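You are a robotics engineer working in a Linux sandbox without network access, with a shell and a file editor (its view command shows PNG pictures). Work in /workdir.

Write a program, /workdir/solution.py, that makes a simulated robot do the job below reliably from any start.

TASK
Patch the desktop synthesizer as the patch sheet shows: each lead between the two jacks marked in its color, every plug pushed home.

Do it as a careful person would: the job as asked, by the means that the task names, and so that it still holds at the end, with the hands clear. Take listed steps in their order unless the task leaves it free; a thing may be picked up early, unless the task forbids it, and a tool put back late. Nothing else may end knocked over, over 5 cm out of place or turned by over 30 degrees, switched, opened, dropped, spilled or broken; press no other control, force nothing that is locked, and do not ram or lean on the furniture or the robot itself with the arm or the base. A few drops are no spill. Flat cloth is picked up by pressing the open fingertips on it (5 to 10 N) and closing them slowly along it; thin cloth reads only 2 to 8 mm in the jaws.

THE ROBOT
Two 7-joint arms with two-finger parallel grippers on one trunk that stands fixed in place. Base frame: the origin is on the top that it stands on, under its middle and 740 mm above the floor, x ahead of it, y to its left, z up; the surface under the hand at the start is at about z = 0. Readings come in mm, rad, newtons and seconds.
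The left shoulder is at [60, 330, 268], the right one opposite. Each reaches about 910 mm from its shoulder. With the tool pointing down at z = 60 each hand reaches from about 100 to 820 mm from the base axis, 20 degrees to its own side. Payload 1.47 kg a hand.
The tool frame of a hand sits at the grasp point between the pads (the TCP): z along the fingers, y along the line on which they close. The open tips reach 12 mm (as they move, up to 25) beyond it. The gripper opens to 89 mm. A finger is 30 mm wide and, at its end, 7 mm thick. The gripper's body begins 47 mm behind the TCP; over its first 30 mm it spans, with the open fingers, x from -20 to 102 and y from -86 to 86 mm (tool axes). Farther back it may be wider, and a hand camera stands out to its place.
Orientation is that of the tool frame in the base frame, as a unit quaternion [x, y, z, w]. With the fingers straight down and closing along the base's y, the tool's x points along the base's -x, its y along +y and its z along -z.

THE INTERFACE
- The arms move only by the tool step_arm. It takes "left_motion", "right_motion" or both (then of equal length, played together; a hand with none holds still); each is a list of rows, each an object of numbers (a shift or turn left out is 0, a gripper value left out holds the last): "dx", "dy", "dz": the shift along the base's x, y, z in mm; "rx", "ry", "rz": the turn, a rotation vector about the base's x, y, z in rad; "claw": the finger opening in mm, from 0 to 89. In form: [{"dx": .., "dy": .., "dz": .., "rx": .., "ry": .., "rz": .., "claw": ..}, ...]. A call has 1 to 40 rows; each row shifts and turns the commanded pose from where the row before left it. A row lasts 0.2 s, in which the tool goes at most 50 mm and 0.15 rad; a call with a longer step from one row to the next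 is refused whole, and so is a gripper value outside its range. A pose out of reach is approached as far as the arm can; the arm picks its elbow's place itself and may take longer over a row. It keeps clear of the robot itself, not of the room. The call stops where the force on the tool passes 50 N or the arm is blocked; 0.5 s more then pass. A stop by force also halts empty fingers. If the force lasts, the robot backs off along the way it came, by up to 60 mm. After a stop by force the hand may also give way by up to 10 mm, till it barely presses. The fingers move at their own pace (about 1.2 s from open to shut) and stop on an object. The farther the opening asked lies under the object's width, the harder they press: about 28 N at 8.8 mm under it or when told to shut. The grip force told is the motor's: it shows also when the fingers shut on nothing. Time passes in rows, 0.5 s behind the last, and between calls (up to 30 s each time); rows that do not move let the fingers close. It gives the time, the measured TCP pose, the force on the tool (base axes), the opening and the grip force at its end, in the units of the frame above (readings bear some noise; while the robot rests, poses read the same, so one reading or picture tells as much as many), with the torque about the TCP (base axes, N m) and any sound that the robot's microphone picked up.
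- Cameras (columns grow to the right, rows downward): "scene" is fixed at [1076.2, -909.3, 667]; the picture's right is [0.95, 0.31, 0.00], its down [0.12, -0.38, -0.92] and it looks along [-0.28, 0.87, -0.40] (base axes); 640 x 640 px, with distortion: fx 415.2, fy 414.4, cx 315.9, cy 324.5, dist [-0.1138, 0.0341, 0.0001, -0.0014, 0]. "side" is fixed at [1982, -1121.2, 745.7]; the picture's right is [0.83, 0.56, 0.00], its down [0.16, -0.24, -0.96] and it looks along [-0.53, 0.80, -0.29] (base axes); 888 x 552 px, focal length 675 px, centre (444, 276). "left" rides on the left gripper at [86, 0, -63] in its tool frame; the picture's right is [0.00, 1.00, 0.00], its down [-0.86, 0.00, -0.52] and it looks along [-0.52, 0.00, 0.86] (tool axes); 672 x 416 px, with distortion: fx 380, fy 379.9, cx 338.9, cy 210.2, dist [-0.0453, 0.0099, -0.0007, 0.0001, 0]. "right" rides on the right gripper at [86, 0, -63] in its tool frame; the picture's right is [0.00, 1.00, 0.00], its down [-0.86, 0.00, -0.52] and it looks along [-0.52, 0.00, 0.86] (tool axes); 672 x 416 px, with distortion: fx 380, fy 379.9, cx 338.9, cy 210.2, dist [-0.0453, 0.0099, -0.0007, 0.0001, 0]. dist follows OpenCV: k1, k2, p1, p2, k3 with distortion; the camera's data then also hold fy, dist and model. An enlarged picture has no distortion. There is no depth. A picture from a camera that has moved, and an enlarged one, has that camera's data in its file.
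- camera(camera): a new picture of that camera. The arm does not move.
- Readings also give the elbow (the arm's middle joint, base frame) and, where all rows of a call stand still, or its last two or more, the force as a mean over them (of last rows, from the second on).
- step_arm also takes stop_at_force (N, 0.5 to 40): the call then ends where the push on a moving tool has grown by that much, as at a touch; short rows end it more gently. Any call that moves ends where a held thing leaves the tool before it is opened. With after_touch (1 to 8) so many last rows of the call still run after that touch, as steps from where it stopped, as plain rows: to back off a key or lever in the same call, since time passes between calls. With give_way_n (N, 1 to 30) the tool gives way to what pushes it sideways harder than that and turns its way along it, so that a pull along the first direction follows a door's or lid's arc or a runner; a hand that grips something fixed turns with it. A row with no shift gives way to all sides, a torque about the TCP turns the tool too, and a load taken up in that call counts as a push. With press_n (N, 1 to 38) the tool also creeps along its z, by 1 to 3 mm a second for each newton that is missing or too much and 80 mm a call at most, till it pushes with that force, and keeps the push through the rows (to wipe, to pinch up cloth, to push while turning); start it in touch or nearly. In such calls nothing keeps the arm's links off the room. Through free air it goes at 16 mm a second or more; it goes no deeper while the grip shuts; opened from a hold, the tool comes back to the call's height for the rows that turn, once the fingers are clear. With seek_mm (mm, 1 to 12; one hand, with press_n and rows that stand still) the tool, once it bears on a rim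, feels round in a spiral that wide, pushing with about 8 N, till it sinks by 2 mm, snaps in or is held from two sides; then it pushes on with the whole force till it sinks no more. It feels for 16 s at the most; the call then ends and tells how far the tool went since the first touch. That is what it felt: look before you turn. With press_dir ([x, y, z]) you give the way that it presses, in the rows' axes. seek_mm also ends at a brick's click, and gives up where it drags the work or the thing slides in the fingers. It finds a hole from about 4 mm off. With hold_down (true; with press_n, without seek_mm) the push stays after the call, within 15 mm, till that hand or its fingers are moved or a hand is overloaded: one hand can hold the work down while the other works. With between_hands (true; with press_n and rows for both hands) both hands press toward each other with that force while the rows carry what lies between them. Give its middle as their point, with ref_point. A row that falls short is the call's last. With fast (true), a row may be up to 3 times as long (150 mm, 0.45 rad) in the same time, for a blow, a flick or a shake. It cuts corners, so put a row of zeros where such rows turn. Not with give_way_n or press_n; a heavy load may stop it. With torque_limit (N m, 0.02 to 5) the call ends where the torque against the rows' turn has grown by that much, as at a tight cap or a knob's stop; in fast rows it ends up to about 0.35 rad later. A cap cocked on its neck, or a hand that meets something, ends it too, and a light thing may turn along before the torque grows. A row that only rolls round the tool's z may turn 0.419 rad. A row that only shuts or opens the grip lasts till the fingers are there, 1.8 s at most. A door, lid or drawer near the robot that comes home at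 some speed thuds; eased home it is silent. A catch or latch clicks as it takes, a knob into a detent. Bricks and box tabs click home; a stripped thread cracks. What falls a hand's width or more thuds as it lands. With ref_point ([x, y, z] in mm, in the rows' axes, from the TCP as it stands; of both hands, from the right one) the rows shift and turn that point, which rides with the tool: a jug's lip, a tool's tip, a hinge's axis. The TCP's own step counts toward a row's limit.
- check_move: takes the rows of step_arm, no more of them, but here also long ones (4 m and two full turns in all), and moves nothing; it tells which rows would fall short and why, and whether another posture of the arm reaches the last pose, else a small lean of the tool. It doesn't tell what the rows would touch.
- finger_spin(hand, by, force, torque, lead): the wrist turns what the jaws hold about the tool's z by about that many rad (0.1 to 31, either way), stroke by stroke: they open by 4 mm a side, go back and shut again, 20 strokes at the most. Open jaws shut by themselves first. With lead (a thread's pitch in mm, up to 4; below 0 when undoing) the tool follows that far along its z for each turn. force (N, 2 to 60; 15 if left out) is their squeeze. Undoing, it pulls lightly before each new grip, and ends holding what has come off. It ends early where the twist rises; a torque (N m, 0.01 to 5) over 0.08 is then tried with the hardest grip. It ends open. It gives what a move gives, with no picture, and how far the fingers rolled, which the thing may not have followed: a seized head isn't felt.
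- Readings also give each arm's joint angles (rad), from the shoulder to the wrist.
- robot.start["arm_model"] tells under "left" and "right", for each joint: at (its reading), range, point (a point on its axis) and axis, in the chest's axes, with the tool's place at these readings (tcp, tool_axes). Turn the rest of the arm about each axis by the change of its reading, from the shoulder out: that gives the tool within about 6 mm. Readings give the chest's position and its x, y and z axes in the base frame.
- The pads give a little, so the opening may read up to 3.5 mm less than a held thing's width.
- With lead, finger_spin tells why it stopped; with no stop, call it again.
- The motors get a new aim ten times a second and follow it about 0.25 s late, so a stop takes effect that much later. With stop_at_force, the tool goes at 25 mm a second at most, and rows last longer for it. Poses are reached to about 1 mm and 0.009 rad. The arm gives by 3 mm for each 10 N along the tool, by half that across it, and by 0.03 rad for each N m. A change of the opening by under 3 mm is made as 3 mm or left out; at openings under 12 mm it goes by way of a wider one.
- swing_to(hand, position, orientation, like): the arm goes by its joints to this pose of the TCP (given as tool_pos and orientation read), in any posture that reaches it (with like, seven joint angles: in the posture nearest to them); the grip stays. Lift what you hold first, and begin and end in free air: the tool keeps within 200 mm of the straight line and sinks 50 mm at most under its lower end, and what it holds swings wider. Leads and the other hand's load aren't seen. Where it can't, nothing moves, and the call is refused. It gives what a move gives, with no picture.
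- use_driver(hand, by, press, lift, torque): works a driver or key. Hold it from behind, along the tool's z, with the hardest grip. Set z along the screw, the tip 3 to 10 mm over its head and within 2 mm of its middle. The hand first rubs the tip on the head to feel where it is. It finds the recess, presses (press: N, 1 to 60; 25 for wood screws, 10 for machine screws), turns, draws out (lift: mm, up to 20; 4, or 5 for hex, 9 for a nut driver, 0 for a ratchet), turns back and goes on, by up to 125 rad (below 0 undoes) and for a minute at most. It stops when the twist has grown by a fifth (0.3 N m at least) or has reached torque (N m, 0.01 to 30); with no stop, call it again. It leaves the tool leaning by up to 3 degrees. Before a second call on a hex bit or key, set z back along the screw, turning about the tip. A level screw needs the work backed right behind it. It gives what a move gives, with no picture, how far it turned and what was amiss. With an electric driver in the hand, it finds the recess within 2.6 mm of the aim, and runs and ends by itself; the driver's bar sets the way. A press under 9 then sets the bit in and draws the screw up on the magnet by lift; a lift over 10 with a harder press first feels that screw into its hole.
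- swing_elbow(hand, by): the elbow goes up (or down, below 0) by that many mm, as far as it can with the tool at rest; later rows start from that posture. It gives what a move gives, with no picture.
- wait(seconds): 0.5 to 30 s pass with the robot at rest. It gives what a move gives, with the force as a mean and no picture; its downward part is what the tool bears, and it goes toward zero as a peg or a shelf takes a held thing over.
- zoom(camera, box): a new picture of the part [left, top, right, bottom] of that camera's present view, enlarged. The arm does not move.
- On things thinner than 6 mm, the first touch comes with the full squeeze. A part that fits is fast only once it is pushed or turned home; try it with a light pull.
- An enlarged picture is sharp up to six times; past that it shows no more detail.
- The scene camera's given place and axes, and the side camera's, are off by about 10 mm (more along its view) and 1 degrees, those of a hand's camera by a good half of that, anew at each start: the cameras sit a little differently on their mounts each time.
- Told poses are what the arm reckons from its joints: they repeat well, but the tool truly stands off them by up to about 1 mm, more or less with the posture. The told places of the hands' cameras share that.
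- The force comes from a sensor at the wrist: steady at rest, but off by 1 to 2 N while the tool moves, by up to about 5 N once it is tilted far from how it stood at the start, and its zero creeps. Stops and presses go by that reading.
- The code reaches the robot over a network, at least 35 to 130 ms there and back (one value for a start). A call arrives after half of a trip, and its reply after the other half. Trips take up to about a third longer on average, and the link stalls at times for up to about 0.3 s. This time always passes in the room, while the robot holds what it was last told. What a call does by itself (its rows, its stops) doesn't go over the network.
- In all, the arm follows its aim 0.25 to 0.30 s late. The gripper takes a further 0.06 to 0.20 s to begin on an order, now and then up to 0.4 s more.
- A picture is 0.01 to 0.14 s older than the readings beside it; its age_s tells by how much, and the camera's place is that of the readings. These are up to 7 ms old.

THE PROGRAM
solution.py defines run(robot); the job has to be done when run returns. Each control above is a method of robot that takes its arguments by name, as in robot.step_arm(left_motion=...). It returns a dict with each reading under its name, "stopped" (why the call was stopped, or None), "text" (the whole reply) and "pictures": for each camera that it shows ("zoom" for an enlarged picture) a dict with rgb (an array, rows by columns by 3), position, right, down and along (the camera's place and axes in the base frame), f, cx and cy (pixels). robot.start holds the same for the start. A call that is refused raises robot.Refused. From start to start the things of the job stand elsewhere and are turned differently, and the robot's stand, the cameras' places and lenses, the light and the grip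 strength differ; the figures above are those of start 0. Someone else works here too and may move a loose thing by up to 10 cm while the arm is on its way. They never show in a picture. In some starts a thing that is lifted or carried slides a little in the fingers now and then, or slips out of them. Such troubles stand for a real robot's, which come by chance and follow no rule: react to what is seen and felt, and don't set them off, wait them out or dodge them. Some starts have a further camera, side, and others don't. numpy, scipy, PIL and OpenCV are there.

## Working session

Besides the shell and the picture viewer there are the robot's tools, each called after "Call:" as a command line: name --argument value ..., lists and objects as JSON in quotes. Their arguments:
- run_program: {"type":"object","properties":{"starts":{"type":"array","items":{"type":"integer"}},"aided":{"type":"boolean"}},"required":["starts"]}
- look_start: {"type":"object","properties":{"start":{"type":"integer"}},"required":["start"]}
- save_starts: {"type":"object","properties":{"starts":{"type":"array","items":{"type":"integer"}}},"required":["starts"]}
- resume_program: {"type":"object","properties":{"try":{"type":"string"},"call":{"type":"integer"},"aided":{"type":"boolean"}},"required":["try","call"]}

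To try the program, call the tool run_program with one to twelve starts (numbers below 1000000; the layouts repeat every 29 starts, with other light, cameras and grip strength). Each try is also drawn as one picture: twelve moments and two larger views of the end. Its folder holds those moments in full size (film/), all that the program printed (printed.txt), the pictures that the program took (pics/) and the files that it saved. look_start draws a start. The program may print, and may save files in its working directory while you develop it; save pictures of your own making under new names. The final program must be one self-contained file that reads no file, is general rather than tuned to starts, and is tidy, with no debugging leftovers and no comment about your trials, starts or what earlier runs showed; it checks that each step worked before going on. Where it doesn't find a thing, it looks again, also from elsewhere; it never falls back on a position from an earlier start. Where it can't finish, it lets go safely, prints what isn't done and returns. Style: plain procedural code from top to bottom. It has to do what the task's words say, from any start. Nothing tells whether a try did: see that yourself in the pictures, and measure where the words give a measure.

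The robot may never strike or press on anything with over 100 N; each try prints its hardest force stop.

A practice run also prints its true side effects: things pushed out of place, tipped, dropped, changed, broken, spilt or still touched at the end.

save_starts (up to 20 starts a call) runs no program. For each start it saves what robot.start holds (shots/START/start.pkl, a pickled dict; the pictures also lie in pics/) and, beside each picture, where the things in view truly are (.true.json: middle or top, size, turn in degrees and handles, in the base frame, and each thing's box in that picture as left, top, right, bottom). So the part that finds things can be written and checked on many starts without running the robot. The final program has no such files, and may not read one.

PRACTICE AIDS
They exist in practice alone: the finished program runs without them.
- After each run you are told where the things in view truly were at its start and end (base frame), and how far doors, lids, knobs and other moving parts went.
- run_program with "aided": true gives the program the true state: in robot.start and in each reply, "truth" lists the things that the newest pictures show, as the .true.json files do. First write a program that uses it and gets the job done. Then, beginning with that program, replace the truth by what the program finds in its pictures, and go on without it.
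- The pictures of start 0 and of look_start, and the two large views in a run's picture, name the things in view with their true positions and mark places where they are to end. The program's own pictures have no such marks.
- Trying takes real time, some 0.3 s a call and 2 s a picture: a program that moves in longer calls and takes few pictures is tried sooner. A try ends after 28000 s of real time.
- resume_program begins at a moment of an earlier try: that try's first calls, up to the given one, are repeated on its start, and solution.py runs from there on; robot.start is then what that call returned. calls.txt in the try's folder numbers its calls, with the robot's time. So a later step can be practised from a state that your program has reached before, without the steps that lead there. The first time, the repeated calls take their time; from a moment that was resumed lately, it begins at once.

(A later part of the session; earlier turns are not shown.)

```bash
cd /workdir && cat src/k_run.py; cat b.sh d.sh ls.sh
```

```text
# ---------------------------------------------------------------- the job

def find_synth_again(views):
    """Follow the synthesizer if the pictures show that it has been moved; tells whether they show it at all."""
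    def support(synth):
        jacks = max(len(fit_synth(view, synth, (4,))[1]) for view in views)
        return jacks + sum(shown > PLAIN for shown in plugs_shown(views, synth).values())

    here = support(S.synth)
    if here < 13:
        spread = 24 if here > 3 else 180
        found = find_synth(views, S.synth.origin, 130, S.synth.yaw + np.radians(np.arange(-spread, spread + 1, 3)))[0]
        there = support(found)
        note("synth", here, there, found.origin - S.synth.origin, np.degrees(wrap(found.yaw - S.synth.yaw)))
        if there > max(here + 1, 5):
            S.synth, here = found, there
    return here > 5


def likeliest(colour, plugs):
    """Of the plugs that were seen, the plainest that can be the lead's loose ones."""
    def joined(a, b):
        return 20 < np.linalg.norm(a - b) < CABLE_LENGTH + 70

    if seated_jack(colour) is None:
        groups = [[plug] for plug in plugs] + [[a, b] for a, b in combinations(plugs, 2) if joined(a.point, b.point)]
    else:
        groups = [[plug] for plug in plugs if joined(plug.point, to_base(S.synth, JACKS[seated_jack(colour)]))]
    return max(groups, key=lambda group: sum(plug.score - 0.5 for plug in group), default=[])


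def search(colours, places, twist=0.0):
    """Look at one place after another (u, v) till the loose plugs of these colours, or at length one, have been seen."""
    seen = {colour: [] for colour in colours}
    for count, (u, v) in enumerate(places):
        missing = [colour for colour in colours if not seen[colour]
                   or count < 3 and sum(plug.score > 0.75 for plug in S.lying[colour]) < loose_count(colour)]
        if not missing:
            return
        target = to_base(S.synth, [u, v, -PANEL_HEIGHT])
        views = look_round(target, twist)
        note_view("search", *views, centre=target)
        if abs(u) < SYNTH_HALF[0] and views:
            find_synth_again(views)
        for colour in missing:
            seen[colour] += find_plugs(colour, views, target, 290)
            S.lying[colour] = likeliest(colour, seen[colour])
            note("found", colour, *map(show, S.lying[colour]))


def look_at_plug(hand, colour, point, over):
    """Close pictures from several sides of the station over the point; gives the plug as they show it, or None."""
    corners = point + 95 * np.array([[1, 0, 0], [-1, 0, 0], [0, 1, 0], [0, -1, 0]])
    views, best = [], None
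    for shift, lean in (((0, 65), 0.1), ((0, -65), 0.1), ((-70, 0), 0.3), ((70, 0), -0.1), ((0, 0), 0.1), ((0, 0), None)):
        viewpoint = over if lean is None else Station(over.place + turn(UP * over.yaw)[:, :2] @ shift, over.yaw, lean)
        way = way_through(hand, [station_now(hand), viewpoint])
        if not can_follow(hand, way):
            continue
        go_along(hand, way, 40)
        views.append(look_closer(hand, corners))
        if len(views) > 1:
            best = max([seen for seen in find_plugs(colour, views, point, 130) if seen.score > 0.62], default=None,
                       key=lambda seen: seen.score - np.linalg.norm(seen.point - point) / 500)
            from_both_sides = best is None or np.ptp([view.told[0] @ unit(np.cross(best.axis, UP)) for view in views]) > 60
            if from_both_sides and (len(views) > 3 or best and best.score > 0.82):
                break
    note_view("plug", *views, centre=point, colour=colour)
    return best


def measure_plug(colour, taking):
    """Look at the plug from over its pick, and once more if it lies far from there."""
    over = raised(taking.pick, HOVER_HEIGHT)
    seen = look_at_plug(taking.hand, colour, taking.plug.point, over)
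    if seen is None:
        raise Setback("the %s plug is not where it was" % colour)
    off = (seen.point - taking.plug.point) * [1, 1, 0]
    if np.linalg.norm(off) > 40:
        seen = look_at_plug(taking.hand, colour, seen.point, over._replace(place=over.place + off)) or seen
    note_seen(colour, seen, taking.plug)
    S.lying[colour] = [seen if plug is taking.plug else plug for plug in S.lying[colour]]
    return seen


def robot_agrees(plan):
    """Ask the robot whether it will reach the plug and the jack; a place that it won't is shunned from now on."""
    hand, pick = plan.taking.hand, plan.taking.pick
    way = way_through(hand, [station_now(hand), raised(pick, HOVER_HEIGHT), pick])
    for stations, ends, mark in ((way[:-1], way[-1:], pick), (way + sum(plan.legs, []), plan.after[:-1], plan.mark)):
        if falls_short(hand, list(map(station_pose, stations)), list(map(station_pose, ends))):
            S.mishaps.append((hand, mark, HOPELESS, 0.2))
            return False
    return True


def stand_by(plan):
    S.hand, S.trying = plan.taking.hand, plan.taking.pick
    park(other_hand(S.hand))
    travel(S.hand, plan.posture)


def approach(colour):
    """Bring a hand over a loose plug of the lead and measure the plug; gives the plan to go on from there, or None."""
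    measured = None
    for _ in range(6):
        first = choose_plan(colour, S.lying[colour])
        if first is None:
            break
        note("plan", colour, describe(first))
        stand_by(first)
        fresh = first.taking.plug is not measured
        measured = measure_plug(colour, first.taking) if fresh else measured
        plan = choose_plan(colour, [measured], S.hand)
        if plan is None or (plan.jack is None) > (first.jack is None) or plan.cost > first.cost + 1:
            if not fresh:
                S.mishaps.append((S.hand, first.taking.pick, 1.5, 0.6))
            if fresh or plan is None:
                continue
        note("then", describe(plan))
        if robot_agrees(plan):
            S.trying = plan.taking.pick
            return plan
    return None


def find_holds(colour):
    """Look at the lead from six sides, for the best few places at which a hand can take its cable."""
    ends = [(plug.point - POINT_TO_CABLE * plug.axis, -plug.axis, (True, loose_count(colour) == 2)) for plug in S.lying[colour]]
    if seated_jack(colour) is not None:
        ends.append((to_base(S.synth, JACKS[seated_jack(colour)] + 35 * UP), UP, (False, True)))
    if not ends:
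        return []
    middle = np.mean([end[0] for end in ends], 0) * [1, 1, 0]
    views = look_round(middle, -0.45) + look_round(middle, 0.45)
    note_view("cable", *views, colour=colour)
    grips = [grip for end in ends if views for hold in cable_holds(colour, views, *end) for grip in moving_grips(hold, ROLLS)]
    costs = np.min([strain_at(hand, [grip.pick for grip in grips], 8) + [grip.cost + mishaps(hand, grip.pick) for grip in grips]
                    for hand in HANDS], 0) if grips else np.zeros(0)
    holds = []
    for k in np.argsort(costs)[:np.isfinite(costs).sum()]:
        if all(np.linalg.norm(grips[k].plug.point - hold.point) > 22 for hold in holds):
            holds.append(grips[k].plug)
    note("holds", *["%d %s" % (h.beyond, to_frame(S.synth, h.point).round()) for h in holds])
    return holds[:5]


def approach_by(planner):
    """Bring a hand to the start of what the planner proposes; gives the plan to go on from there, or None."""
    for _ in range(4):
        first = planner(None)
        if first is None:
            break
        note("plan rescue", first.taking.plug.beyond, describe(first))
        stand_by(first)
        plan = planner(first.taking)
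        if plan and robot_agrees(plan):
            note("then", describe(plan))
            S.trying = plan.taking.pick
            return plan
        S.mishaps.append((S.hand, first.taking.pick, 1.5, 0.6))
    return None


def approach_cable(colour):
    """Where no plug can be taken: a plan to lay the lead better by its cable, or None."""
    holds = find_holds(colour)
    return approach_by(lambda near: best_laying(colour, [near.plug] if near else holds, near and near.hand))


def approach_seated(colour):
    """Where the loose end is caught: a plan to lift the lead out by its seated end and lay it anew, or None."""
    return None if seated_jack(colour) is None else approach_by(lambda near: best_reseating(colour, near and near.hand))


def next_plan(colour, setbacks):
    """By a loose plug, by the cable or by the seated plug; after each two setbacks the next of these comes first."""
    ways = [approach, approach_cable, approach_seated]
    for way in np.roll(ways, -(setbacks // 2) * (setbacks % 2 == 0)):
        plan = way(colour)
        if plan:
            return plan
    raise Setback("no way to take it")


def find_lead(colour, twist):
    """Search round the lead's seated end, or else outward from where it last was."""
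    if seated_jack(colour) is None:
        near = to_frame(S.synth, S.last_place[colour])[:2]
        places = [(np.clip(near[0], -150, 150), -90)] + sorted(SEARCH_PLACES, key=lambda place: np.linalg.norm(place - near))
    else:
        u = JACKS[seated_jack(colour), 0]
        places = [(u, -110), (u - 140, 10), (u + 140, 10)]
    search([colour], places, twist)


def check_panel():
    """Look at the seated plugs from several sides; one that doesn't show is no longer counted as seated.
    After the sound of a plug coming out, the doubt goes against the least plain one."""
    enough, views = PLAIN if "pop" in S.heard else FAINT, []
    S.heard.clear()
    for hand, twist in zip(2 * (S.hand, other_hand(S.hand)), (0, 0, 0.4, 0.4)):
        park(other_hand(hand))
        seen = panel_views(hand, twist)
        note_view("check", *seen)
        if seen and find_synth_again(seen):
            views += seen
            if min(plugs_shown(views, S.synth).values(), default=1) > enough:
                return
    if not views:
        raise Setback("the synthesizer is not to be seen")
    shown = plugs_shown(views, S.synth)
    for jack in [jack for jack in shown if shown[jack] <= max(FAINT, min(shown.values()))]:
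        colour = S.seated.pop(jack)
        S.lying[colour], S.last_place[colour] = [], to_base(S.synth, JACKS[jack])
        print("No %s plug shows in %s." % (colour, JACK_NAMES[jack]))


def patch_lead(colour):
    """Seat the lead's loose plugs, looking anew after a setback, and no more after five in a row."""
    setbacks = 0
    for attempt in range(11):
        if loose_count(colour) == 0 or setbacks == 5:
            return
        try:
            S.trying = None
            if setbacks or "pop" in S.heard:
                check_panel()
            if not S.lying[colour]:
                find_lead(colour, 0.5 * (attempt % 3 - 1))
            carry_out(colour, next_plan(colour, setbacks))
            note_scene(colour)
            setbacks = 0
        except Setback as setback:
            print("The %s lead: %s" % (colour, setback))
            note_scene("fail_" + colour)
            setbacks += 1
            if S.trying is not None:
                S.mishaps.append((S.hand, S.trying, 1.5, 0.6))
                S.last_place[colour] = S.trying.place
            put_down(S.hand, colour)


def lead_order():
    """From one end of the panel to the other, beginning where an arm's foot stands in front of it."""
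    feet = to_frame(S.synth, [foot_of(hand) for hand in HANDS])
    way = -1 if any(v < 0 and 0 < u < SYNTH_HALF[0] + 35 for u, v, _ in feet) else 1
    return sorted(S.patch, key=lambda colour: way * JACKS[S.patch[colour], 0].mean())


def get_ready(robot):
    S.robot, S.reading = robot, robot.start
    S.arms = {hand: make_arm(robot.start, hand) for hand in HANDS}
    S.mount = {hand: np.zeros(6) for hand in HANDS}
    S.synth = S.sheet = None
    S.lens, S.colour_table, S.patch, S.seated, S.snapped, S.memory = {}, {}, {}, {}, {}, {}
    S.free_height, S.hand, S.heard = SHEET_HEIGHT + 20, HANDS[0], set()
    S.mishaps, S.missed, S.blocked = [], [], []


def outline(points):
    return cv2.convexHull(np.array(points, np.float32)[:, :2].copy())


def map_table():
    """The outline of what is known of the table, and of the boards on which the leads lie side by side."""
    plugs = sum(S.lying.values(), [])
    known = [plug.point for plug in plugs] + [foot_of(hand) for hand in HANDS]
    known += list(to_base(S.synth, [[u, v, 0] for u in (-SYNTH_HALF[0], SYNTH_HALF[0]) for v in (-200, 220)]))
    known += [to_base(S.synth, [to_frame(S.synth, plug.point)[0] - 15, 220, 0]) for plug in plugs]
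    S.table = outline(known)
    (beyond, beside), S.boards = BOARD_MARGINS, []
    for side in (-1, 1):
        group = [plug for plug in plugs if side * to_frame(S.synth, plug.point)[0] > SYNTH_HALF[0]]
        if group:
            yaw = np.angle(sum(np.exp(2j * yaw_of(plug.axis)) for plug in group)) / 2
            S.boards.append(outline([plug.point + a * np.sign(plug.axis @ heading(yaw)) * heading(yaw) + b * heading(yaw + np.pi / 2)
                                     for plug in group for a in (beyond, beyond - BOARD_LENGTH) for b in (-beside, beside)]))


def shove(hand, way, gap, length):
    """Push slowly with the fingers, which stand that gap before a wall; the arm gives, so it takes several goes.
    Tells how far the wall went."""
    start, moved = pose_now(hand), 0
    for _ in range(4):
        stopped = glide(hand, [shifted(start, (gap + length) * way)], 1.5, stop_at_force=35)
        moved = max(0, (pose_now(hand)[0] - start[0]) @ way - gap)
        note("pushed", hand, length, moved, force_now(hand), stopped)
        if stopped or moved > length - 4:
            break
    glide(hand, [shifted(start, -5 * way)], 5)
    return moved


def make_room():
    """Slide the synthesizer back a little if it stands so near an arm's foot that a cable could come to lean on that.
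    Tells whether it was tried."""
    back = heading(S.synth.yaw + np.pi / 2)
    rear = to_base(S.synth, [[u, SYNTH_HALF[1], -PANEL_HEIGHT] for u in np.linspace(-SYNTH_HALF[0], SYNTH_HALF[0], 19)])
    length = min(FOOT_ROOM - feet_distance(to_base(S.synth, JACKS)), sheet_distance(rear).min(), 25)
    before = to_base(S.synth, [0, -SYNTH_HALF[1] - FINGER_HALF_WIDTH - 10, -PANEL_HEIGHT / 2])
    pushes = [SimpleNamespace(plug=None, tilt=0, cost=0, pick=Station(before, yaw_of(way))) for way in (back, -back)]
    push = min(takings(pushes, None) if length > 8 else [], key=lambda push: push.tracks[2].min(), default=None)
    if push is None:
        return False
    park(other_hand(push.hand))
    travel(push.hand, push.tracks[0][push.tracks[2].argmin()])
    if not glide(push.hand, [station_pose(push.pick)], 10, stop_at_force=6):
        S.synth = frame(S.synth.origin + shove(push.hand, back, 10, length) * back, S.synth.yaw)
    let_go(push.hand)
    return True


def look_things_over():
    survey()
    views = calibrate_hands()
    for hand in HANDS:
        learn_colours(hand, views)
    S.patch = read_patch()
    if make_room():
        calibrate_hands()
    S.laid_at, S.lying = ({colour: [] for colour in S.patch} for _ in range(2))
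    S.last_place = {colour: S.synth.origin for colour in S.patch}
    search(list(S.patch), SEARCH_PLACES[:3])
    map_table()


def run(robot):
    get_ready(robot)
    try:
        look_things_over()
        for _ in range(3):
            for colour in lead_order():
                patch_lead(colour)
            check_panel()
            if not any(loose_count(colour) for colour in S.patch):
                break
    except Setback as setback:
        print("Stopping:", setback)
    for hand in HANDS:
        try:
            park(hand)
        except Setback as setback:
            print("The %s hand stays where it is: %s" % (hand, setback))
    undone = ["%s in %s%s" % (colour, JACK_NAMES[jack], " (it sticks there, but gave no snap)" * (jack in S.seated))
              for colour in S.patch for jack in S.patch[colour] if not (jack in S.seated and S.snapped[jack])]
    if undone or not S.patch:
        print("Not done:", ", ".join(undone) or "no lead is patched")
    else:
        print("All leads are patched.")
#!/bin/sh
cd /workdir; cat src/[a-k]_*.py | grep -v '^ *note[a-z_]*(' > tmp/final.py; cat tmp/final.py "$@" > solution.py
#!/bin/sh
cd /workdir; cat src/[a-k]_*.py dev/truth.py dev/notes.py "$@" > solution.py; python3 -c "import ast;ast.parse(open('solution.py').read())"
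#!/bin/sh
# ls.sh run start : one short line per event
grep -v -E "found|  press|from |arc |hole offset|picked|then |calibrated|touch [0-9]|pin |caught True|refused${3:+|$3}" /workdir/runs/$1_start$2/log.txt | sed -E 's/ +/ /g; s/\[ /[/g; s/array//; s/ roll 0.0//; s/ r0 / /; s/ real [0-9]+ cpu [0-9]+//; s/^ ?([0-9]+)\.[0-9]/\1/; s/([0-9])\.[0-9]?([] ])/\1\2/g; s/The [a-z]+ lead: /! /; s/ plan / /' | cut -c1-120
```

```bash
cd /workdir && cat src/i_plan.py
```

```text
# ---------------------------------------------------------------- planning a plug's way
#
# A plug is picked up lying, and so sits aslant in the fingers.  Its tip is set into the jack's mouth and the hand
# goes on over the jack, which stands the plug up.

def station_pose(station):
    axes = tool_axes(*station[1:])
    return station.place - axes @ FINGERTIPS, axes


def holding(point, place, axes):
    """The station that has this point of the tool at that place."""
    yaw, roll, pitch = Rotation.from_matrix(axes * [1, -1, -1]).as_euler("ZXY")
    return Station(place + axes @ (FINGERTIPS - point), yaw, -pitch, roll)


def station_now(hand):
    return holding(np.zeros(3), *pose_now(hand))


def raised(station, height):
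    return station._replace(place=np.r_[station.place[:2], height])


def lifted(station, by):
    return raised(station, station.place[2] + by)


def foot_of(hand):
    return S.arms[hand].points[0] * [1, 1, 0]


def wrist_turn(hand, station):
    return wrap(station.yaw - yaw_of(station.place - foot_of(hand)))


def way_through(hand, stations):
    """Stations in short steps; the way goes round the arms' feet and keeps the wrist off its stop."""
    feet, way = [foot_of(other_hand(hand)), foot_of(hand)], []
    for a, b in zip(stations, stations[1:]):
        first, last = (np.r_[wrist_turn(hand, s), s.lean, s.roll, np.linalg.norm((s.place - feet)[:, :2], axis=1).clip(0, 260)]
                       for s in (a, b))
        steps = int(np.ceil(max(np.linalg.norm(b.place - a.place) / 40, *np.abs(last - first)[:3] / [0.25, 0.15, 0.15], 1)))
        for share in np.arange(1, steps + 1) / steps:
            place, (wrist, lean, roll, *radii) = a.place + (b.place - a.place) * share, first + (last - first) * share
            for foot, radius in zip(feet, radii):
                out = (place - foot) * [1, 1, 0]
                place = place + unit(out) * max(0, radius - np.linalg.norm(out))
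            way.append(Station(place, yaw_of(place - foot_of(hand)) + wrist, lean, roll))
    return way


def strain_at(hand, stations, count=12):
    """The least awkwardness with which the arm takes each station; infinite where it cannot."""
    arm = S.arms[hand]
    positions, axes = (np.repeat(part, count, 0) for part in zip(*map(station_pose, stations)))
    q, good = solve_joints(arm, first_guesses(arm, positions, count), (positions, axes), 22)
    strain = np.full(len(q), np.inf)
    for rows in np.array_split(np.flatnonzero(good & (limit_margin(arm, q) > LIMIT_MARGIN)), len(q) // 400 + 1):
        if len(rows):
            strain[rows] = np.where(clearance(arm, q[rows], PARKED) > 0, awkwardness(arm, q[rows]), np.inf)
    return strain.reshape(-1, count).min(1)


def follow(hand, tracks, stations):
    """Let the arm follow stations from each (first posture, present posture, worst awkwardness) that can."""
    first, q, worst = tracks
    arm = S.arms[hand]
    for station in stations:
        if len(q):
            q, reached = solve_joints(arm, q, station_pose(station), 5)
            good = reached & (limit_margin(arm, q) > LIMIT_MARGIN) & (clearance(arm, q, PARKED) > 0)
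            first, q, worst = first[good], q[good], np.maximum(worst, awkwardness(arm, q))[good]
    return first, q, worst


def present_track(hand):
    q = joints(hand)[None]
    return q, q, np.zeros(1)


def first_tracks(hand, pick, standing):
    """Postures over the plug, unlike each other, followed down to it; or only the present one."""
    over = raised(pick, HOVER_HEIGHT)
    if standing:
        return follow(hand, present_track(hand), way_through(hand, [station_now(hand), over, pick]))
    starts = []
    for q in postures(S.arms[hand], station_pose(over), PARKED, ARCH_HEIGHT, 72) if gripper_fits(pick) else []:
        if all(np.abs(q - other).max() > 0.25 for other in starts):
            starts.append(q)
    starts = np.array(starts[:14]).reshape(-1, 7)
    return follow(hand, (starts, starts, np.zeros(len(starts))), way_through(hand, [over, pick]))


def gripper_spheres(station):
    position, axes = station_pose(station)
    spheres = np.array(FINGER_SPHERES + GRIPPER_SPHERES, float)
    return spheres[:, :3] @ axes.T + position, spheres[:, 3]


def gripper_fits(station, floor=0.0):
    centres, radii = gripper_spheres(station)
    return (np.minimum(room_at(centres), centres[:, 2] - floor) > radii).all()


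def dip_of(plug):
    return np.arcsin(-plug.axis[2])


def misses_near(place, reach):
    return sum(np.linalg.norm(point - place) < reach for point in S.missed)


def seating_grips(plug, rolls):
    """The pads take only a short piece of the barrel, with their rear corner, so that it can turn."""
    place, dip = plug.point - (PINCH_TO_TIP - POINT_TO_TIP) * plug.axis, dip_of(plug)
    leans = {max(-0.1, np.pi / 2 - tilt - dip): cost for tilt, cost in GRIP_TILTS[::-1]}
    misses = misses_near(plug.point, 15)
    grips = [SimpleNamespace(plug=plug, tilt=np.pi / 2 - dip - lean, cost=cost + 1.5 * abs(roll) + 2 * misses,
                             pick=holding(PINCH, place, turn(roll * plug.axis) @ tool_axes(yaw_of(plug.axis), lean)))
             for lean, cost in leans.items() if lean < 0.75 for roll in rolls]
    floor = plug.point[2] - BARREL_RADIUS - 15 * np.sin(max(dip, 0))
    return [grip for grip in grips if gripper_fits(grip.pick, floor - 0.5)]


def moving_grips(plug, rolls):
    """Grips that serve only to lay the plug elsewhere."""
    grips, arches = [], arch_points()
    for flip, lean, roll in product((0, np.pi), (0, 0.4, -0.4), rolls):
        pick = holding(np.array([-22 * lean, 0, 19 + 6 * abs(lean) + 3 * abs(roll)]), plug.point,
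                       turn(roll * plug.axis) @ tool_axes(yaw_of(plug.axis) + flip, lean))
        cost = abs(lean) + 1.5 * abs(roll) + plug.beyond / 60 + brushing(pick, arches)
        grips.append(SimpleNamespace(plug=plug, tilt=np.pi / 2 - flip, cost=cost, pick=pick))
    return [grip for grip in grips if gripper_fits(grip.pick)]


def mishaps(hand, station):
    """The cost of trying again, there, what has gone wrong before."""
    return sum(cost * (np.linalg.norm(old.place - station.place) / 30 + np.abs(wrap(old.yaw - station.yaw)) / spread
                       + (abs(old.lean - station.lean) + abs(old.roll - station.roll)) / 0.2 < 1)
               for failed, old, cost, spread in S.mishaps if failed == hand)


def takings(grips, standing):
    """The grips that a hand can reach, each with that hand and its tracks."""
    found = [SimpleNamespace(plug=grip.plug, tilt=grip.tilt, pick=grip.pick, cost=grip.cost + mishaps(hand, grip.pick),
                             hand=hand, tracks=first_tracks(hand, grip.pick, standing))
             for hand in ([standing] if standing else HANDS) for grip in grips]
    return [taking for taking in found if len(taking.tracks[0])]


def jack_station(jack, yaw, back, height):
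    """The pinch so far before the jack and so high over it."""
    place = to_base(S.synth, JACKS[jack] + UP * height) - back * heading(yaw)
    return holding(PINCH, place, tool_axes(yaw, -UPRIGHT_TILT))


def jack_mark(jack, yaw):
    return Station(to_base(S.synth, JACKS[jack]), yaw)


def seating_stations(jack, yaw):
    """Looking at the jack, with the tip in its mouth, and with the plug at home."""
    return [jack_station(jack, yaw, back, height) for back, height in ((19, 40), (21, 22), (0, PINCH_TO_TIP - PIN_LENGTH))]


def loose_count(colour):
    return sum(jack not in S.seated for jack in S.patch[colour])


def seated_jack(colour):
    return next((jack for jack in S.patch[colour] if jack in S.seated), None)


def arch_points():
    """Points along the cables that rise from the seated plugs."""
    points, angle = [np.array([[9999.0, 0, 0]])], np.linspace(0, np.pi, 13)[:, None]
    for colour in set(S.seated.values()):
        ends = JACKS[[jack for jack in S.seated if S.seated[jack] == colour]]
        height = 0.45 * np.sqrt(max(CABLE_LENGTH ** 2 - (np.ptp(ends, axis=0) ** 2).sum(), 0)) if len(ends) == 2 else 30
        points.append(ends[0] + (ends[-1] - ends[0]) * (1 - np.cos(angle)) / 2 + UP * (35 + height * np.sin(angle)))
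    return to_base(S.synth, np.concatenate(points))


def brushing(station, arches):
    """How much the gripper would push into the cables; the camera, which can hook them, counts most."""
    centres, radii = gripper_spheres(station)
    depth = radii + 15 - pair_distances(centres, arches).min(1)
    return np.maximum(depth, 0) @ [4 if sphere[0] > 50 else 1 for sphere in FINGER_SPHERES + GRIPPER_SPHERES] / 150


def hidden(station, jack, arches):
    """How near the seated plugs and their cables come to the camera's line of sight to the jack."""
    position, axes = station_pose(station)
    sight = np.linspace(position + axes @ CAMERA_IN_TOOL, to_base(S.synth, JACKS[jack]), 20)
    things = np.concatenate([arches] + [to_base(S.synth, JACKS[[j]] + [[0, 0, 8], [0, 0, 22]]) for j in S.seated])
    return max(0, 18 - pair_distances(sight, things).min()) / 6


def hand_yaw(hand, station):
    """The station's yaw, counted on through the turn of the wrist."""
    return yaw_of(station.place - foot_of(hand)) + wrist_turn(hand, station)


def windings(hand, pick, last, anchor, leaving=np.pi):
    """The cable leaves the fingers at an angle from the camera's side: how far it has to go round them to its other end,
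    after the straight way and after the way round the other side of that end."""
    before, after = yaw_of(anchor - pick.place), yaw_of(anchor - last.place)
    sweep = wrap(after - before)
    angle = wrap(pick.yaw + leaving - before) + hand_yaw(hand, last) - hand_yaw(hand, pick) - sweep
    return np.abs(angle), np.abs(angle + 2 * np.pi * np.sign(sweep)) + 0.5


def cable_cost(hand, pick, last, other_end, hanging):
    """A far plug that is not seated comes to lie as planned only if that is about behind the hand."""
    if hanging:
        angle = wrap(last.yaw + np.pi - yaw_of(other_end - last.place))
        return np.interp(np.abs(angle), (0, 0.7, 1.25, 1.9, np.pi), (0, 0.1, 1, 5, 9))
    return (np.interp(np.minimum(*windings(hand, pick, last, other_end)), (0, 1.9, 2.6, 3.3, 6.5), (0, 0.25, 1, 3.5, 7))
            + 0.1 * np.abs(hand_yaw(hand, last) - hand_yaw(hand, pick)))


def remembered(key, work):
    """Work a thing out only once for each state of the panel."""
    key = key, frozenset(S.seated), tuple(np.round(S.synth.origin / 15)), len(S.missed)
    if key not in S.memory:
        S.memory[key] = work()
    return S.memory[key]


def jack_costs(hand, jack):
    """For each yaw at the jack: what the other cables have against it, and the arm's strain."""
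    def work():
        stations, arches = [seating_stations(jack, yaw) for yaw in S.synth.yaw + JACK_YAWS], arch_points()
        cost = [brushing(home, arches) + hidden(first, jack, arches) if abs(wrist_turn(hand, home)) < 3.05 else np.inf
                for first, _, home in stations]
        strain = strain_at(hand, [station for three in stations for station in three[::2]])
        return np.array(cost), strain.reshape(-1, 2).max(1)

    return remembered((hand, "jack", jack), work)


def seating_costs(colour, hand, pick):
    """For each jack and each lie of the far plug: (jack, far plug, cost of each yaw till the lead is patched, strain)."""
    anchor = seated_jack(colour)
    for jack in set(S.patch[colour]) - {anchor}:
        last = jack_mark(jack, S.synth.yaw + JACK_YAWS)
        cost, strain = jack_costs(hand, jack)
        ends = loose_ends(colour, jack) if anchor is None else [(0, lying_plug(to_base(S.synth, JACKS[anchor]), 0))]
        for further, far in ends if strain.min() < np.inf else []:
            cable = cable_cost(hand, pick, last, far.point, anchor is None)
            yield jack, far, cost + further + cable + mishaps(hand, last), strain


def feet_distance(points):
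    return pair_distances(np.atleast_2d(points)[:, :2], np.array([foot_of(hand)[:2] for hand in HANDS])).min()


def table_margin(place):
    """How far the place lies within that part of the table on which things were seen."""
    return cv2.pointPolygonTest(S.table, place[:2], True)


def board_margin(place):
    """How far the place lies within a board; below 0 beside the boards."""
    return max([cv2.pointPolygonTest(board, place[:2], True) for board in S.boards], default=-99)


def resting_at(place, yaw, dip=LOOSE_END_DIP):
    """A plug as it would lie at that place of the table."""
    return lying_plug(place + UP * BOARD_HEIGHT * (board_margin(place) > 0), yaw, dip)


def lead_line(colour):
    """Points from one loose plug of the lead to the other; with one of them unseen, it is taken to lie straight."""
    plugs = S.lying[colour]
    unseen = loose_count(colour) > len(plugs)
    return np.linspace(plugs[0].point, plugs[-1].point - unseen * LEAD_LENGTH * heading(yaw_of(plugs[0].axis)), 20)


def lead_distance(points, colour, part=slice(None)):
    """How near the points come to that part of the other leads that lie about."""
    return min([pair_distances(np.atleast_2d(points), lead_line(other)[part]).min()
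                for other, plugs in S.lying.items() if plugs and other != colour], default=999)


def crowding(points, colour):
    return max(0, 70 - lead_distance(points, colour)) / 30


def lying_plug(place, yaw, dip=LOOSE_END_DIP):
    return SimpleNamespace(point=place, axis=np.cos(dip) * heading(yaw) - np.sin(dip) * UP, beyond=0, score=0)


def touchdown_of(plug):
    """Where a hanging plug's tip is set down, so that it is drawn a little before it lies like this."""
    return plug.point + (POINT_TO_TIP + 8) * heading(yaw_of(plug.axis)) - 9 * UP


def table_cost(plug, colour):
    """What speaks against the plug's lying there on the table; most of all another plug, which leaves no room for a finger."""
    both = np.array([plug.point, touchdown_of(plug)])
    room, margin = (room_at(both) + [0, 12]).min(), table_margin(both[1])
    if room < 30 or margin < 0 or feet_distance(both) < 105:
        return np.inf
    return (max(0, 35 - margin) + max(0, 65 - room) + max(0, 35 - abs(board_margin(plug.point)))
            + 10 * max(0, 48 - lead_distance(plug.point, colour, [0, -1]))) / 30


def panel_cost(plug, colour):
    """And on the panel, where it is hard to see on a module of its own colour."""
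    u = to_frame(S.synth, plug.point)[0]
    shades = MODULE_RGB[np.clip((u + [196, 216, 236]) // 54, 0, 7).astype(int)]
    alike = np.mean(unit(shades) @ unit(np.array(COLOURS[colour])) > 0.97)
    return 0.8 + 0.8 * alike + 3 * (colour == "white") if abs(u) < 175 else np.inf


def crossing(hole, place, arches):
    """What speaks against a cable's running from the jack to the place: the others that it nears, or has to climb over."""
    gaps = pair_distances(np.linspace(hole, place, 22)[1:, :2], arches[:, :2])
    if gaps[-1].min(initial=999) < 70:
        return np.inf
    climb = arches[gaps.min(0) < 15, 2].max(initial=0) - PANEL_HEIGHT
    return np.interp(gaps[5:].min(initial=999), (0, 35, 75), (2.4, 0.65, 0)) + np.interp(climb, (80, 125), (0, 2.5))


def resting_places(jack, colour):
    """Where the loose plug may lie, on the table or the panel, while the other sits in the jack: (cost, plug)."""
    hole, arches, places = to_base(S.synth, JACKS[jack]), arch_points(), []
    others = arches[np.linalg.norm((arches - hole)[:, :2], axis=1) > 5]
    spots = [JACKS[jack] + LOOSE_END_REACH * heading(angle) for angle in np.radians(np.arange(0, 360, 10))]
    spots = [spot - PANEL_HEIGHT * UP for spot in spots if spot[1] < SYNTH_HALF[1]]
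    spots += [np.array([JACKS[jack, 0] + way * LOOSE_END_REACH, -30, 0]) for way in (-1, 1)]
    for spot in spots:
        place = to_base(S.synth, spot + 9 * UP)
        plug = resting_at(place, yaw_of(place - hole))
        cost = (panel_cost if spot[2] == 0 else table_cost)(plug, colour) + crossing(hole, place, others)
        if cost < np.inf:
            places.append((cost + crowding(place, colour) + misses_near(place, 65), plug))
    return places


def scattered_cost(colour, plug):
    """About what it would cost to go on from the plug, however it comes to lie round about there."""
    yaw, costs = yaw_of(plug.axis), []
    for shift, twist in (((0, 0), 0), ((5, 20), 0.3), ((-15, -20), -0.3)):
        grips = seating_grips(lying_plug(plug.point + turn(UP * yaw)[:, :2] @ shift, yaw + twist, dip_of(plug)), ROLLS[:3])
        hopes = [grip.cost + (cost + np.maximum(strain, later)).min() for hand in (HANDS if grips else [])
                 for grip, strain in zip(grips, strain_at(hand, [grip.pick for grip in grips], 8)) if strain < np.inf
                 for _, _, cost, later in seating_costs(colour, hand, grip.pick)]
        costs.append(min(hopes + [HOPELESS * loose_count(colour)]))
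    return np.mean(costs)


def outlook(colour, plug):
    """The same, but no less than a plan for the plug as it lies truly costs."""
    rough, worst = scattered_cost(colour, plug), 1.5 * HOPELESS * loose_count(colour)
    plan = best_seating(colour, [plug], None, 30) if rough < HOPELESS * loose_count(colour) else None
    return max(rough, plan.cost) if plan else worst


def loose_ends(colour, jack):
    """How the far plug could lie while the other sits in the jack: (cost till it is seated too, plug)."""
    def work():
        places = resting_places(jack, colour)
        seated, S.seated = S.seated, {**S.seated, jack: colour}
        ends = [(cost + outlook(colour, plug), plug) for cost, plug in places]
        S.seated = seated
        return ends

    return remembered(("ends", jack), work)


def carry_height(first, last, arches):
    near = pair_distances(arches[:, :2], np.linspace(first, last, 12)[:, :2]).min(1) < 35
    return np.clip(arches[near, 2].max(initial=0) + 35, 135, 225)


def tethered_leg(hand, pick, last, anchor, arches):
    """From the pick to the last station, over the cables between, on that side of the seated end that winds least."""
    height, detour = carry_height(pick.place, last.place, arches), []
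    if np.argmin(windings(hand, pick, last, anchor)):
        first, sweep = yaw_of(pick.place - anchor), wrap(yaw_of(last.place - anchor) - yaw_of(pick.place - anchor))
        for share in (1 / 3, 2 / 3):
            place = anchor + 55 * heading(first + share * (sweep - 2 * np.pi * np.sign(sweep)))
            yaw = (1 - share) * hand_yaw(hand, pick) + share * hand_yaw(hand, last)
            detour.append(raised(Station(place, yaw), max(height, 175)))
    nearer = pick._replace(place=pick.place + (anchor - pick.place) * (height - 110) / 450)
    return [pick, lifted(pick, 30), raised(nearer, max(height, pick.place[2] + 55)), *detour, raised(last, height), last]


def hanging_legs(taking, last, touchdown, arches, hanging_height):
    """From the pick to over the far plug's place, and from there, laying the lead down, to the last station."""
    pick, lean = taking.pick, max(0, GRIP_TILTS[0][0] - taking.tilt)
    first = touchdown + HANGS_BEHIND * heading(last.yaw)
    height, level = carry_height(first, first + 0.75 * (last.place - first), arches), first[2] + HANGS_BELOW
    over = raised(Station(first, last.yaw, lean), level + 30)
    drawn = raised(Station(first + 0.35 * (last.place - first), last.yaw, lean), max(level - 35, height))
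    return [[pick, lifted(pick, 30), raised(Station(pick.place - 60 * heading(pick.yaw), pick.yaw), hanging_height),
             raised(over, max(hanging_height, level + 30)), over],
            [over, raised(over, level), drawn, raised(last, height), last]]


def hanging_clear(way, arches):
    """Whether a lead that hangs from the fingers passes everything on the level part of the way."""
    top = max(s.place[2] for s in way)
    points = np.array([s.place - HANGS_BEHIND * heading(s.yaw) - UP * drop for s in way if s.place[2] > top - 1
                       for drop in (60, 130, 200, 255)])
    return min(room_at(points).min() - 25, feet_distance(points) - 90, pair_distances(points, arches).min() - 45) > 0


def seating_legs(taking, last, far, hanging, arches):
    """The legs of the way to the jack; a hanging lead is carried at the least height at which it passes everything."""
    if not hanging:
        return [way_through(taking.hand, tethered_leg(taking.hand, taking.pick, last, far.point, arches))]
    for height in (345, 400, 470, 540):
        legs = [way_through(taking.hand, leg) for leg in hanging_legs(taking, last, touchdown_of(far), arches, height)]
        if hanging_clear(legs[0], arches):
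            return legs
    return None


def strains_cable(colour, taking, leg):
    """Whether the leg takes the plug farther from the lead's seated end than the cable allows."""
    if seated_jack(colour) is None:
        return False
    top = to_base(S.synth, JACKS[seated_jack(colour)] + 35 * UP)
    reach = np.linalg.norm([station.place - top for station in [taking.pick, *leg]], axis=1)
    return reach.max() > max(reach[0] + 8, CABLE_LENGTH - taking.plug.beyond)


def tried_out(colour, taking, legs, after, cost, **more):
    """The plan, if the cable allows its legs and the arm can follow them and the stations after them; or None."""
    if legs is None or strains_cable(colour, taking, legs[0]):
        return None
    first, _, worst = follow(taking.hand, taking.tracks, sum(legs, []) + way_through(taking.hand, after))
    if len(first) == 0:
        return None
    return SimpleNamespace(taking=taking, legs=legs, after=after, cost=cost + worst.min(), posture=first[worst.argmin()], **more)


def cheapest(*plans):
    return min(filter(None, plans), key=lambda plan: plan.cost, default=None)


def seating_choices(colour, options):
    """Every way to seat a plug, as (hoped cost, cost without strain, taking, jack, the far plug, yaw)."""
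    choices = []
    for taking in options:
        switch = 0.3 * (np.abs(joints(other_hand(taking.hand)) - PARKED).max() > 0.35)
        for jack, far, cost, strain in seating_costs(colour, taking.hand, taking.pick):
            cost = cost + switch + taking.cost
            hope = cost + np.maximum(strain, taking.tracks[2].min())
            choices += [(hope[k], cost[k], taking, jack, far, S.synth.yaw + JACK_YAWS[k]) for k in np.flatnonzero(hope < np.inf)]
    return sorted(choices, key=lambda choice: choice[0])


def plan_seating(colour, options, patience):
    """The best plan found to seat a plug after one of these takings, or None."""
    arches, hanging, best, tried = arch_points(), seated_jack(colour) is None, None, []
    for hope, cost, taking, jack, far, yaw in seating_choices(colour, options):
        if len(tried) > patience or best and (hope > best.cost - 0.1 or len(tried) > 40):
            break
        if tried.count((id(taking), jack, yaw)) < 3:
            tried.append((id(taking), jack, yaw))
            seating = seating_stations(jack, yaw)
            legs = seating_legs(taking, seating[0], far, hanging, arches)
            best = cheapest(best, tried_out(colour, taking, legs, seating + [raised(seating[-1], HOVER_HEIGHT)], cost,
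                                            jack=jack, yaw=yaw, mark=jack_mark(jack, yaw), laid=[far] * hanging))
    return best


def best_seating(colour, plugs, standing, patience):
    """Rolled grips are tried only where the straight ones give no easy plan."""
    best = None
    for rolls in (ROLLS[:1], ROLLS[1:3], ROLLS[3:]):
        if best is None or best.cost > 1.5 + 4 * abs(rolls[0]):
            grips = [grip for plug in plugs for grip in seating_grips(plug, rolls)]
            best = cheapest(best, plan_seating(colour, takings(grips, standing), patience))
    return best


def best_reseating(colour, standing):
    """The best plan found to draw the lead's one seated plug out, lay the lead anew and seat that plug again; or None."""
    jack, seated, arches = seated_jack(colour), S.seated, arch_points()
    plug = lying_plug(to_base(S.synth, JACKS[jack] + (POINT_TO_TIP - PIN_LENGTH) * UP), 0, np.pi / 2)
    cable_yaw = yaw_of(S.last_place[colour] - plug.point)
    picks = [seating_stations(jack, yaw)[-1] for yaw in cable_yaw + np.pi + np.radians(np.arange(-60, 61, 20))]
    grips = [SimpleNamespace(plug=plug, tilt=UPRIGHT_TILT, pick=pick,
                             cost=brushing(pick, arches) + abs(wrap(pick.yaw + np.pi - cable_yaw))) for pick in picks]
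    S.seated = {other: seated[other] for other in seated if other != jack}
    plan = plan_seating(colour, takings(grips, standing), 250)
    S.seated = seated
    return plan


def laying_places(colour, held):
    """Where to lay the held plug for a better pick: (cost till the lead is patched, plug).  A free lead trails after it."""
    if seated_jack(colour) is not None:
        return loose_ends(colour, seated_jack(colour))
    others = [plug.point for plug in S.lying[colour] if np.linalg.norm(plug.point - held.point - held.beyond * held.axis) > 100]
    far = np.r_[(others + [held.point - (LEAD_LENGTH - held.beyond) * heading(yaw_of(held.axis))])[0][:2], 8]
    places = []
    for angle, drawn in product(np.radians(np.arange(-180, 180, 10)), (0, 60, 120)):
        yaw = yaw_of(held.point - far) + angle
        plug = resting_at(far + (LEAD_LENGTH + drawn) * heading(yaw), yaw, 0)
        line = np.linspace(far, plug.point, 12)[2:]
        if room_at(line + CLUTTER_HEIGHT * UP).min() > 5:
            over_panel = room_at(line).min() < 5
            places.append((table_cost(plug, colour) + 0.3 * crowding(line, colour) + abs(angle) + 4 * over_panel, plug))
    places = [place for place in sorted(places, key=lambda place: place[0])[:15] if place[0] < np.inf]
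    places.sort(key=lambda place: place[0] + scattered_cost(colour, place[1]))
    return [(cost + outlook(colour, plug), plug) for cost, plug in places[:5]]


def laying_station(taking, laid):
    """The hand's place when it lets go, for the plug to lie like this."""
    old, new = (tool_axes(yaw_of(plug.axis), -dip_of(plug)) for plug in (taking.plug, laid))
    position, axes = station_pose(taking.pick)
    place = laid.point + 7 * UP - taking.plug.beyond * (laid.axis - 0.2 * UP)
    return holding((taking.plug.point - position) @ axes, place, new @ old.T @ axes)


def laying_legs(colour, taking, down):
    """The way to over that place; a plug that hangs from the held cable is lifted as far as the cable allows."""
    pick = taking.pick
    level = max(pick.place[2] + 45, down.place[2] + 25, carry_height(pick.place, down.place, arch_points()) - 25)
    for height in np.unique(level + taking.plug.beyond * np.array([-0.2, 0, 0.35, 0.7]))[::-1]:
        leg = way_through(taking.hand, [pick, raised(pick, height), raised(down, height), lifted(down, 25)])
        if not strains_cable(colour, taking, leg):
            return [leg]
    return None


def plan_laying(colour, options):
    """The best plan found to lay a plug down, after one of these takings, where it can be picked up well; or None."""
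    best, before = None, S.laid_at[colour] + [plug.point for plug in S.lying[colour]]
    choices = [(cost + taking.cost + 2 * sum(np.linalg.norm(laid.point - old) < 45 for old in before), taking, laid)
               for held in {id(taking.plug): taking.plug for taking in options}.values()
               for cost, laid in laying_places(colour, held) for taking in options if taking.plug is held]
    for cost, taking, laid in sorted(choices, key=lambda choice: choice[0] + choice[1].tracks[2].min())[:400]:
        if best and cost + taking.tracks[2].min() > best.cost - 0.1:
            break
        down, other_end = laying_station(taking, laid), laid.point - LOOSE_END_REACH * heading(yaw_of(laid.axis))
        winding = windings(taking.hand, taking.pick, down, other_end, yaw_of(-taking.plug.axis) - taking.pick.yaw)[0]
        if winding < np.pi and gripper_fits(down):
            after = [lifted(down, 25), down, raised(down, HOVER_HEIGHT)]
            best = cheapest(best, tried_out(colour, taking, laying_legs(colour, taking, down), after,
                                            cost + mishaps(taking.hand, down), jack=None, mark=down, laid=[laid]))
    return best


def best_laying(colour, plugs, standing):
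    """Rolled grips are tried only where the straight ones give no plan."""
    for rolls in (ROLLS[:1], ROLLS[1:]):
        plan = plan_laying(colour, takings([grip for plug in plugs for grip in moving_grips(plug, rolls)], standing))
        if plan:
            return plan
    return None


def choose_plan(colour, plugs, standing=None):
    """Seat a plug if that is easy enough, else lay it down better; the more often it was moved, the less picky."""
    seating = best_seating(colour, plugs, standing, 250)
    if seating and seating.cost < 6 + 2 * len(S.laid_at[colour]):
        return seating
    laying = best_laying(colour, plugs, standing)
    return laying if seating is None or laying and laying.cost < seating.cost - 1 else seating
```

```bash
cd /workdir && ./b.sh dev/truth.py && cat tmp/common.py tmp/mkres.py dev/b300.py dev/n8.py dev/few.py dev/fast.py dev/end.py; cat tmp/q3.py; ls runs/041_start388/views | tail -40
```

```text
import sys; sys.path.insert(0,'/workdir')
import pickle,time,glob,os,json,re,numpy as np,cv2
import solution as m
from sv import load,montage
from types import SimpleNamespace as NS
np.set_printoptions(precision=1,suppress=True,linewidth=170)
S=m.S
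exec('def describe'+open('/workdir/dev/notes.py').read().split('def note_held')[0].split('def describe')[1],m.__dict__)
def restore(f,m=m):
    d=load(f); S=m.S
    lay=int(re.search(r'start(\d+)',f).group(1))%29
    m.get_ready(NS(start=pickle.load(open(f'/workdir/shots/{lay}/start.pkl','rb'))))
    S.synth,S.sheet,S.mount,S.seated,S.lens,S.lying,S.patch,S.reading=[d[k] for k in('synth','sheet','mount','seated','lens','lying','patch','reading')]
    for P in S.lying.values():
        for p in P: p.beyond=getattr(p,'beyond',0)
    S.table,S.boards,S.free_height=d['table'],d.get('boards'),190
    S.laid_at={c:[] for c in S.patch}
    S.colour_table={h:{c:t.astype(np.float32) for c,t in T.items()} for h,T in pickle.load(open(os.path.dirname(f)+'/tables.pkl','rb')).items()}
    return d
def show(p): return '%.2f %s y%d d%d'%(p.score,m.to_frame(S.synth,p.point).round().astype(int),np.degrees(m.wrap(m.yaw_of(p.axis)-S.synth.yaw)),np.degrees(m.dip_of(p)))
"""mkres.py PKL BODY.py : writes dev/res.py, which restores S from the pkl and runs the body"""
import sys,pickle,zlib,base64,re,os,numpy as np
f,body=sys.argv[1:3]
d=pickle.load(open(f,'rb')); d.pop('views')
lay=int(re.search(r'start(\d+)',f).group(1))%29
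st=pickle.load(open(f'/workdir/shots/{lay}/start.pkl','rb'))
for p in st['pictures'].values(): p.pop('rgb')
st.pop('truth',None)
d['start']=st; d['tables']=pickle.load(open(os.path.dirname(f)+'/tables.pkl','rb'))
blob=base64.b64encode(zlib.compress(pickle.dumps(d),9)).decode()
open('/workdir/dev/res.py','w').write('''
import zlib,base64
_D=pickle.loads(zlib.decompress(base64.b64decode(%r)))
def _run(robot):
    now=robot.r.start; robot.start={**_D['start'],**{k:v for k,v in now.items() if k not in('pictures','arm_model')}}
    get_ready(robot)
    S.synth,S.sheet,S.mount,S.seated,S.lens,S.lying,S.patch,S.table,S.boards=[_D[k] for k in('synth','sheet','mount','seated','lens','lying','patch','table','boards')]
    for P in S.lying.values():
        for p in P: p.beyond=0
    S.snapped={j:True for j in S.seated}; S.free_height=ARCH_HEIGHT
    S.laid_at={c:[] for c in S.patch}; S.last_place={c:S.synth.origin for c in S.patch}
    S.colour_table={h:{c:t.astype(np.float32) for c,t in T.items()} for h,T in _D['tables'].items()}
    S.hand=min(HANDS,key=lambda h:pose_now(h)[0][2])
    body(robot)
'''%blob+open(body).read())
print(len(blob))
TMAX=9999
def one(colour,cable):
    try:
        S.trying=None
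        if not S.lying[colour]: find_lead(colour,0)
        carry_out(colour,(None if cable else approach(colour)) or approach_cable(colour)); note_scene(colour+'_cable'*cable)
    except Setback as e:
        print('!',colour,e); note_scene('fail_'+colour); put_down(S.hand,colour)
def body(robot):
    hand=S.hand; S.least_width=9; S.colour='purple'
    sink(hand); note('sunk to',station_now(hand).place); let_go(hand); note_scene('down'); S.last_place['purple']=station_now(hand).place; S.lying['purple']=[]
    for colour in ('purple','white'):
        one(colour,True)
        for k in range(3):
            if loose_count(colour)==2: one(colour,False)
        if loose_count(colour)==1: one(colour,True)
        if colour=='white': one(colour,True)
        patch_lead(colour)
NLEADS=8; TMAX=4200
_lead_order=lead_order
class Enough(Exception): pass
_patch_lead=patch_lead
def patch_lead(colour):
    if lead_order().index(colour)>=NLEADS or S.reading['time_s']>TMAX: raise Enough()
    _patch_lead(colour)
_approach=approach
def approach(colour):
    if S.reading['time_s']>TMAX: raise Enough()
    return _approach(colour)
TRUTH_HELD=False
_check_panel=check_panel
def check_panel():
    _check_panel()
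    if len(S.seated)<16 or 'truth' not in S.robot.start: return
    hand=min(HANDS,key=lambda h:np.linalg.norm(pose_now(h)[0]-S.synth.origin)); Z={}
    look_from(hand,to_base(S.synth,[0,-24,0]),yaw_of(S.synth.origin-foot_of(hand))+0.4,0.2,420)
    for u in(-170,-90,0,60,140):
        look_closer(hand,to_base(S.synth,[[u+a,v,z] for a in(-50,50) for v in(-70,20) for z in(0,30)]))
        for t in S.robot.truth or []:
            if t['name'].endswith('mini plug'):
                p=to_frame(S.synth,np.array(t['centre'],float)); j=int(np.linalg.norm((JACKS-p)[:,:2],axis=1).argmin())
                Z[j]='%s%d:%.1f%s'%(t['name'][:2],j,t['centre'][2],'' if np.linalg.norm((JACKS[j]-p)[:2])<4 and t['name'].startswith(S.seated.get(j,'?')) else '!!')
    note('TRUTH',len(Z),*[Z[j] for j in sorted(Z)])
from t9 import *
for s in map(int,sys.argv[1:]):
    setup(s); back=m.heading(S.synth.yaw+np.pi/2)
    rear=m.to_base(S.synth,[[u,80,-50] for u in np.linspace(-225,225,19)])
    sh=min(150-m.feet_distance(m.to_base(S.synth,m.JACKS)),m.sheet_distance(rear).min(),25)
    print('start',s,'shift %.0f'%sh)
    if sh>8:
        S.synth=m.frame(S.synth.origin+sh*back,S.synth.yaw); m.map_table(); play(8)
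2718_search.pkl
2739_search.pkl
2772_cable.pkl
2812_check.pkl
2828_search.pkl
2852_search.pkl
2875_search.pkl
2901_plug.pkl
2934_check.pkl
2958_search.pkl
2979_search.pkl
3001_search.pkl
3034_cable.pkl
3064_check.pkl
3088_search.pkl
3109_search.pkl
3131_search.pkl
3152_plug.pkl
3190_check.pkl
3205_search.pkl
3228_search.pkl
3248_search.pkl
3269_plug.pkl
3308_check.pkl
3321_search.pkl
3346_search.pkl
3367_search.pkl
3400_cable.pkl
3438_check.pkl
3454_search.pkl
3478_search.pkl
3499_search.pkl
3533_cable.pkl
3572_check.pkl
3588_search.pkl
3610_search.pkl
3631_search.pkl
3665_cable.pkl
3703_check.pkl
tables.pkl
```

```bash
cd /workdir && ./ls.sh 041 388 'rock|sideways' | tail -50
```

```text
2176 == blue 13
2176 white l j18 2 t55 yaw 160 H 345 rest [316 -157 -32] -50
2228 seen 0.92 [279 65 -34] yaw 86 dip -3 off 2 
2320 == white 14
2320 white l j15 0 t55 yaw -100 H 224 
2332 seen 0.93 [333 -163 -33] yaw -57 dip 9 off 19 
2411 == white 15
2489 green r j7 7 t34 r-15 yaw -100 H 225 
2516 seen 0.90 [-178 -92 -28] yaw -120 dip 59 off 0 err [-0 -0 0] 8 deg
2523 touched at [0 0 5]
2528 felt 0 12 [-174 -98 16] F [-0 -0 -0] the force on the tool changed by as much as was asked; the 
2528 == felt 15
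2532 ! the hand was stopped: stopped in row 9 (right hand): the force on the tool changed by as much as was asked; the c
2532 == fail_green 15
2626 green l j7 7 t40 r-9 yaw -100 H 225 
2640 seen 0.88 [-180 -92 -28] yaw -117 dip 56 off 1 err [-0 -0 0] 5 deg
2648 touched at [0 -2 17 ]
2652 ! the fingers got no good hold of the plug (0 mm)
2652 == fail_green 15
2772 holds 136 [-103 -25 47] 112 [-124 -35 41] 160 [-81 -17 48] 184 [-58 -11 50]
2772 ! no way to take the green lead
2772 == fail_green 15
2875 green r j7 10 t37 r-8 yaw -100 H 225 
2901 seen 0.76 [-180 -92 -27] yaw -118 dip 56 off 1 err [-0 -0 1] 3 deg
2907 touched at [-0 0 15]
2910 ! the fingers got no good hold of the plug (0 mm)
2910 == fail_green 15
3034 holds 112 [-123 -35 43] 144 [-95 -20 40] 176 [-65 -11 46]
3034 ! no way to take the green lead
3034 == fail_green 15
3131 green l j7 12 t36 r-8 yaw -100 H 225 
3152 seen 0.78 [-180 -93 -26 ] yaw -119 dip 59 off 2 err [-1 -0 2] 6 deg
3159 touched at [0 -1 15 ]
3163 ! the fingers got no good hold of the plug (0 mm)
3163 == fail_green 15
3248 green l j7 15 t37 r-17 yaw -100 H 225 
3269 seen 0.81 [-179 -93 -27] yaw -119 dip 58 off 0 err [-1 -0 1] 7 deg
3277 touched at [0 -0 12]
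3280 ! the fingers got no good hold of the plug (0 mm)
3280 == fail_green 15
3400 holds 136 [-102 -24 46] 112 [-122 -33 36] 160 [-79 -16 47] 184 [-56 -10 50]
3400 ! no way to take the green lead
3400 == fail_green 15
3533 holds 112 [-124 -36 43] 136 [-103 -24 42] 160 [-82 -16 39] 184 [-59 -10 46]
3533 ! no way to take the green lead
3533 == fail_green 15
3665 holds 136 [-103 -25 47] 112 [-123 -34 39] 160 [-80 -17 47] 184 [-58 -11 50]
3665 ! no way to take the green lead
3665 == fail_green 15
3709 Not done: green in VOICE RAMP
```

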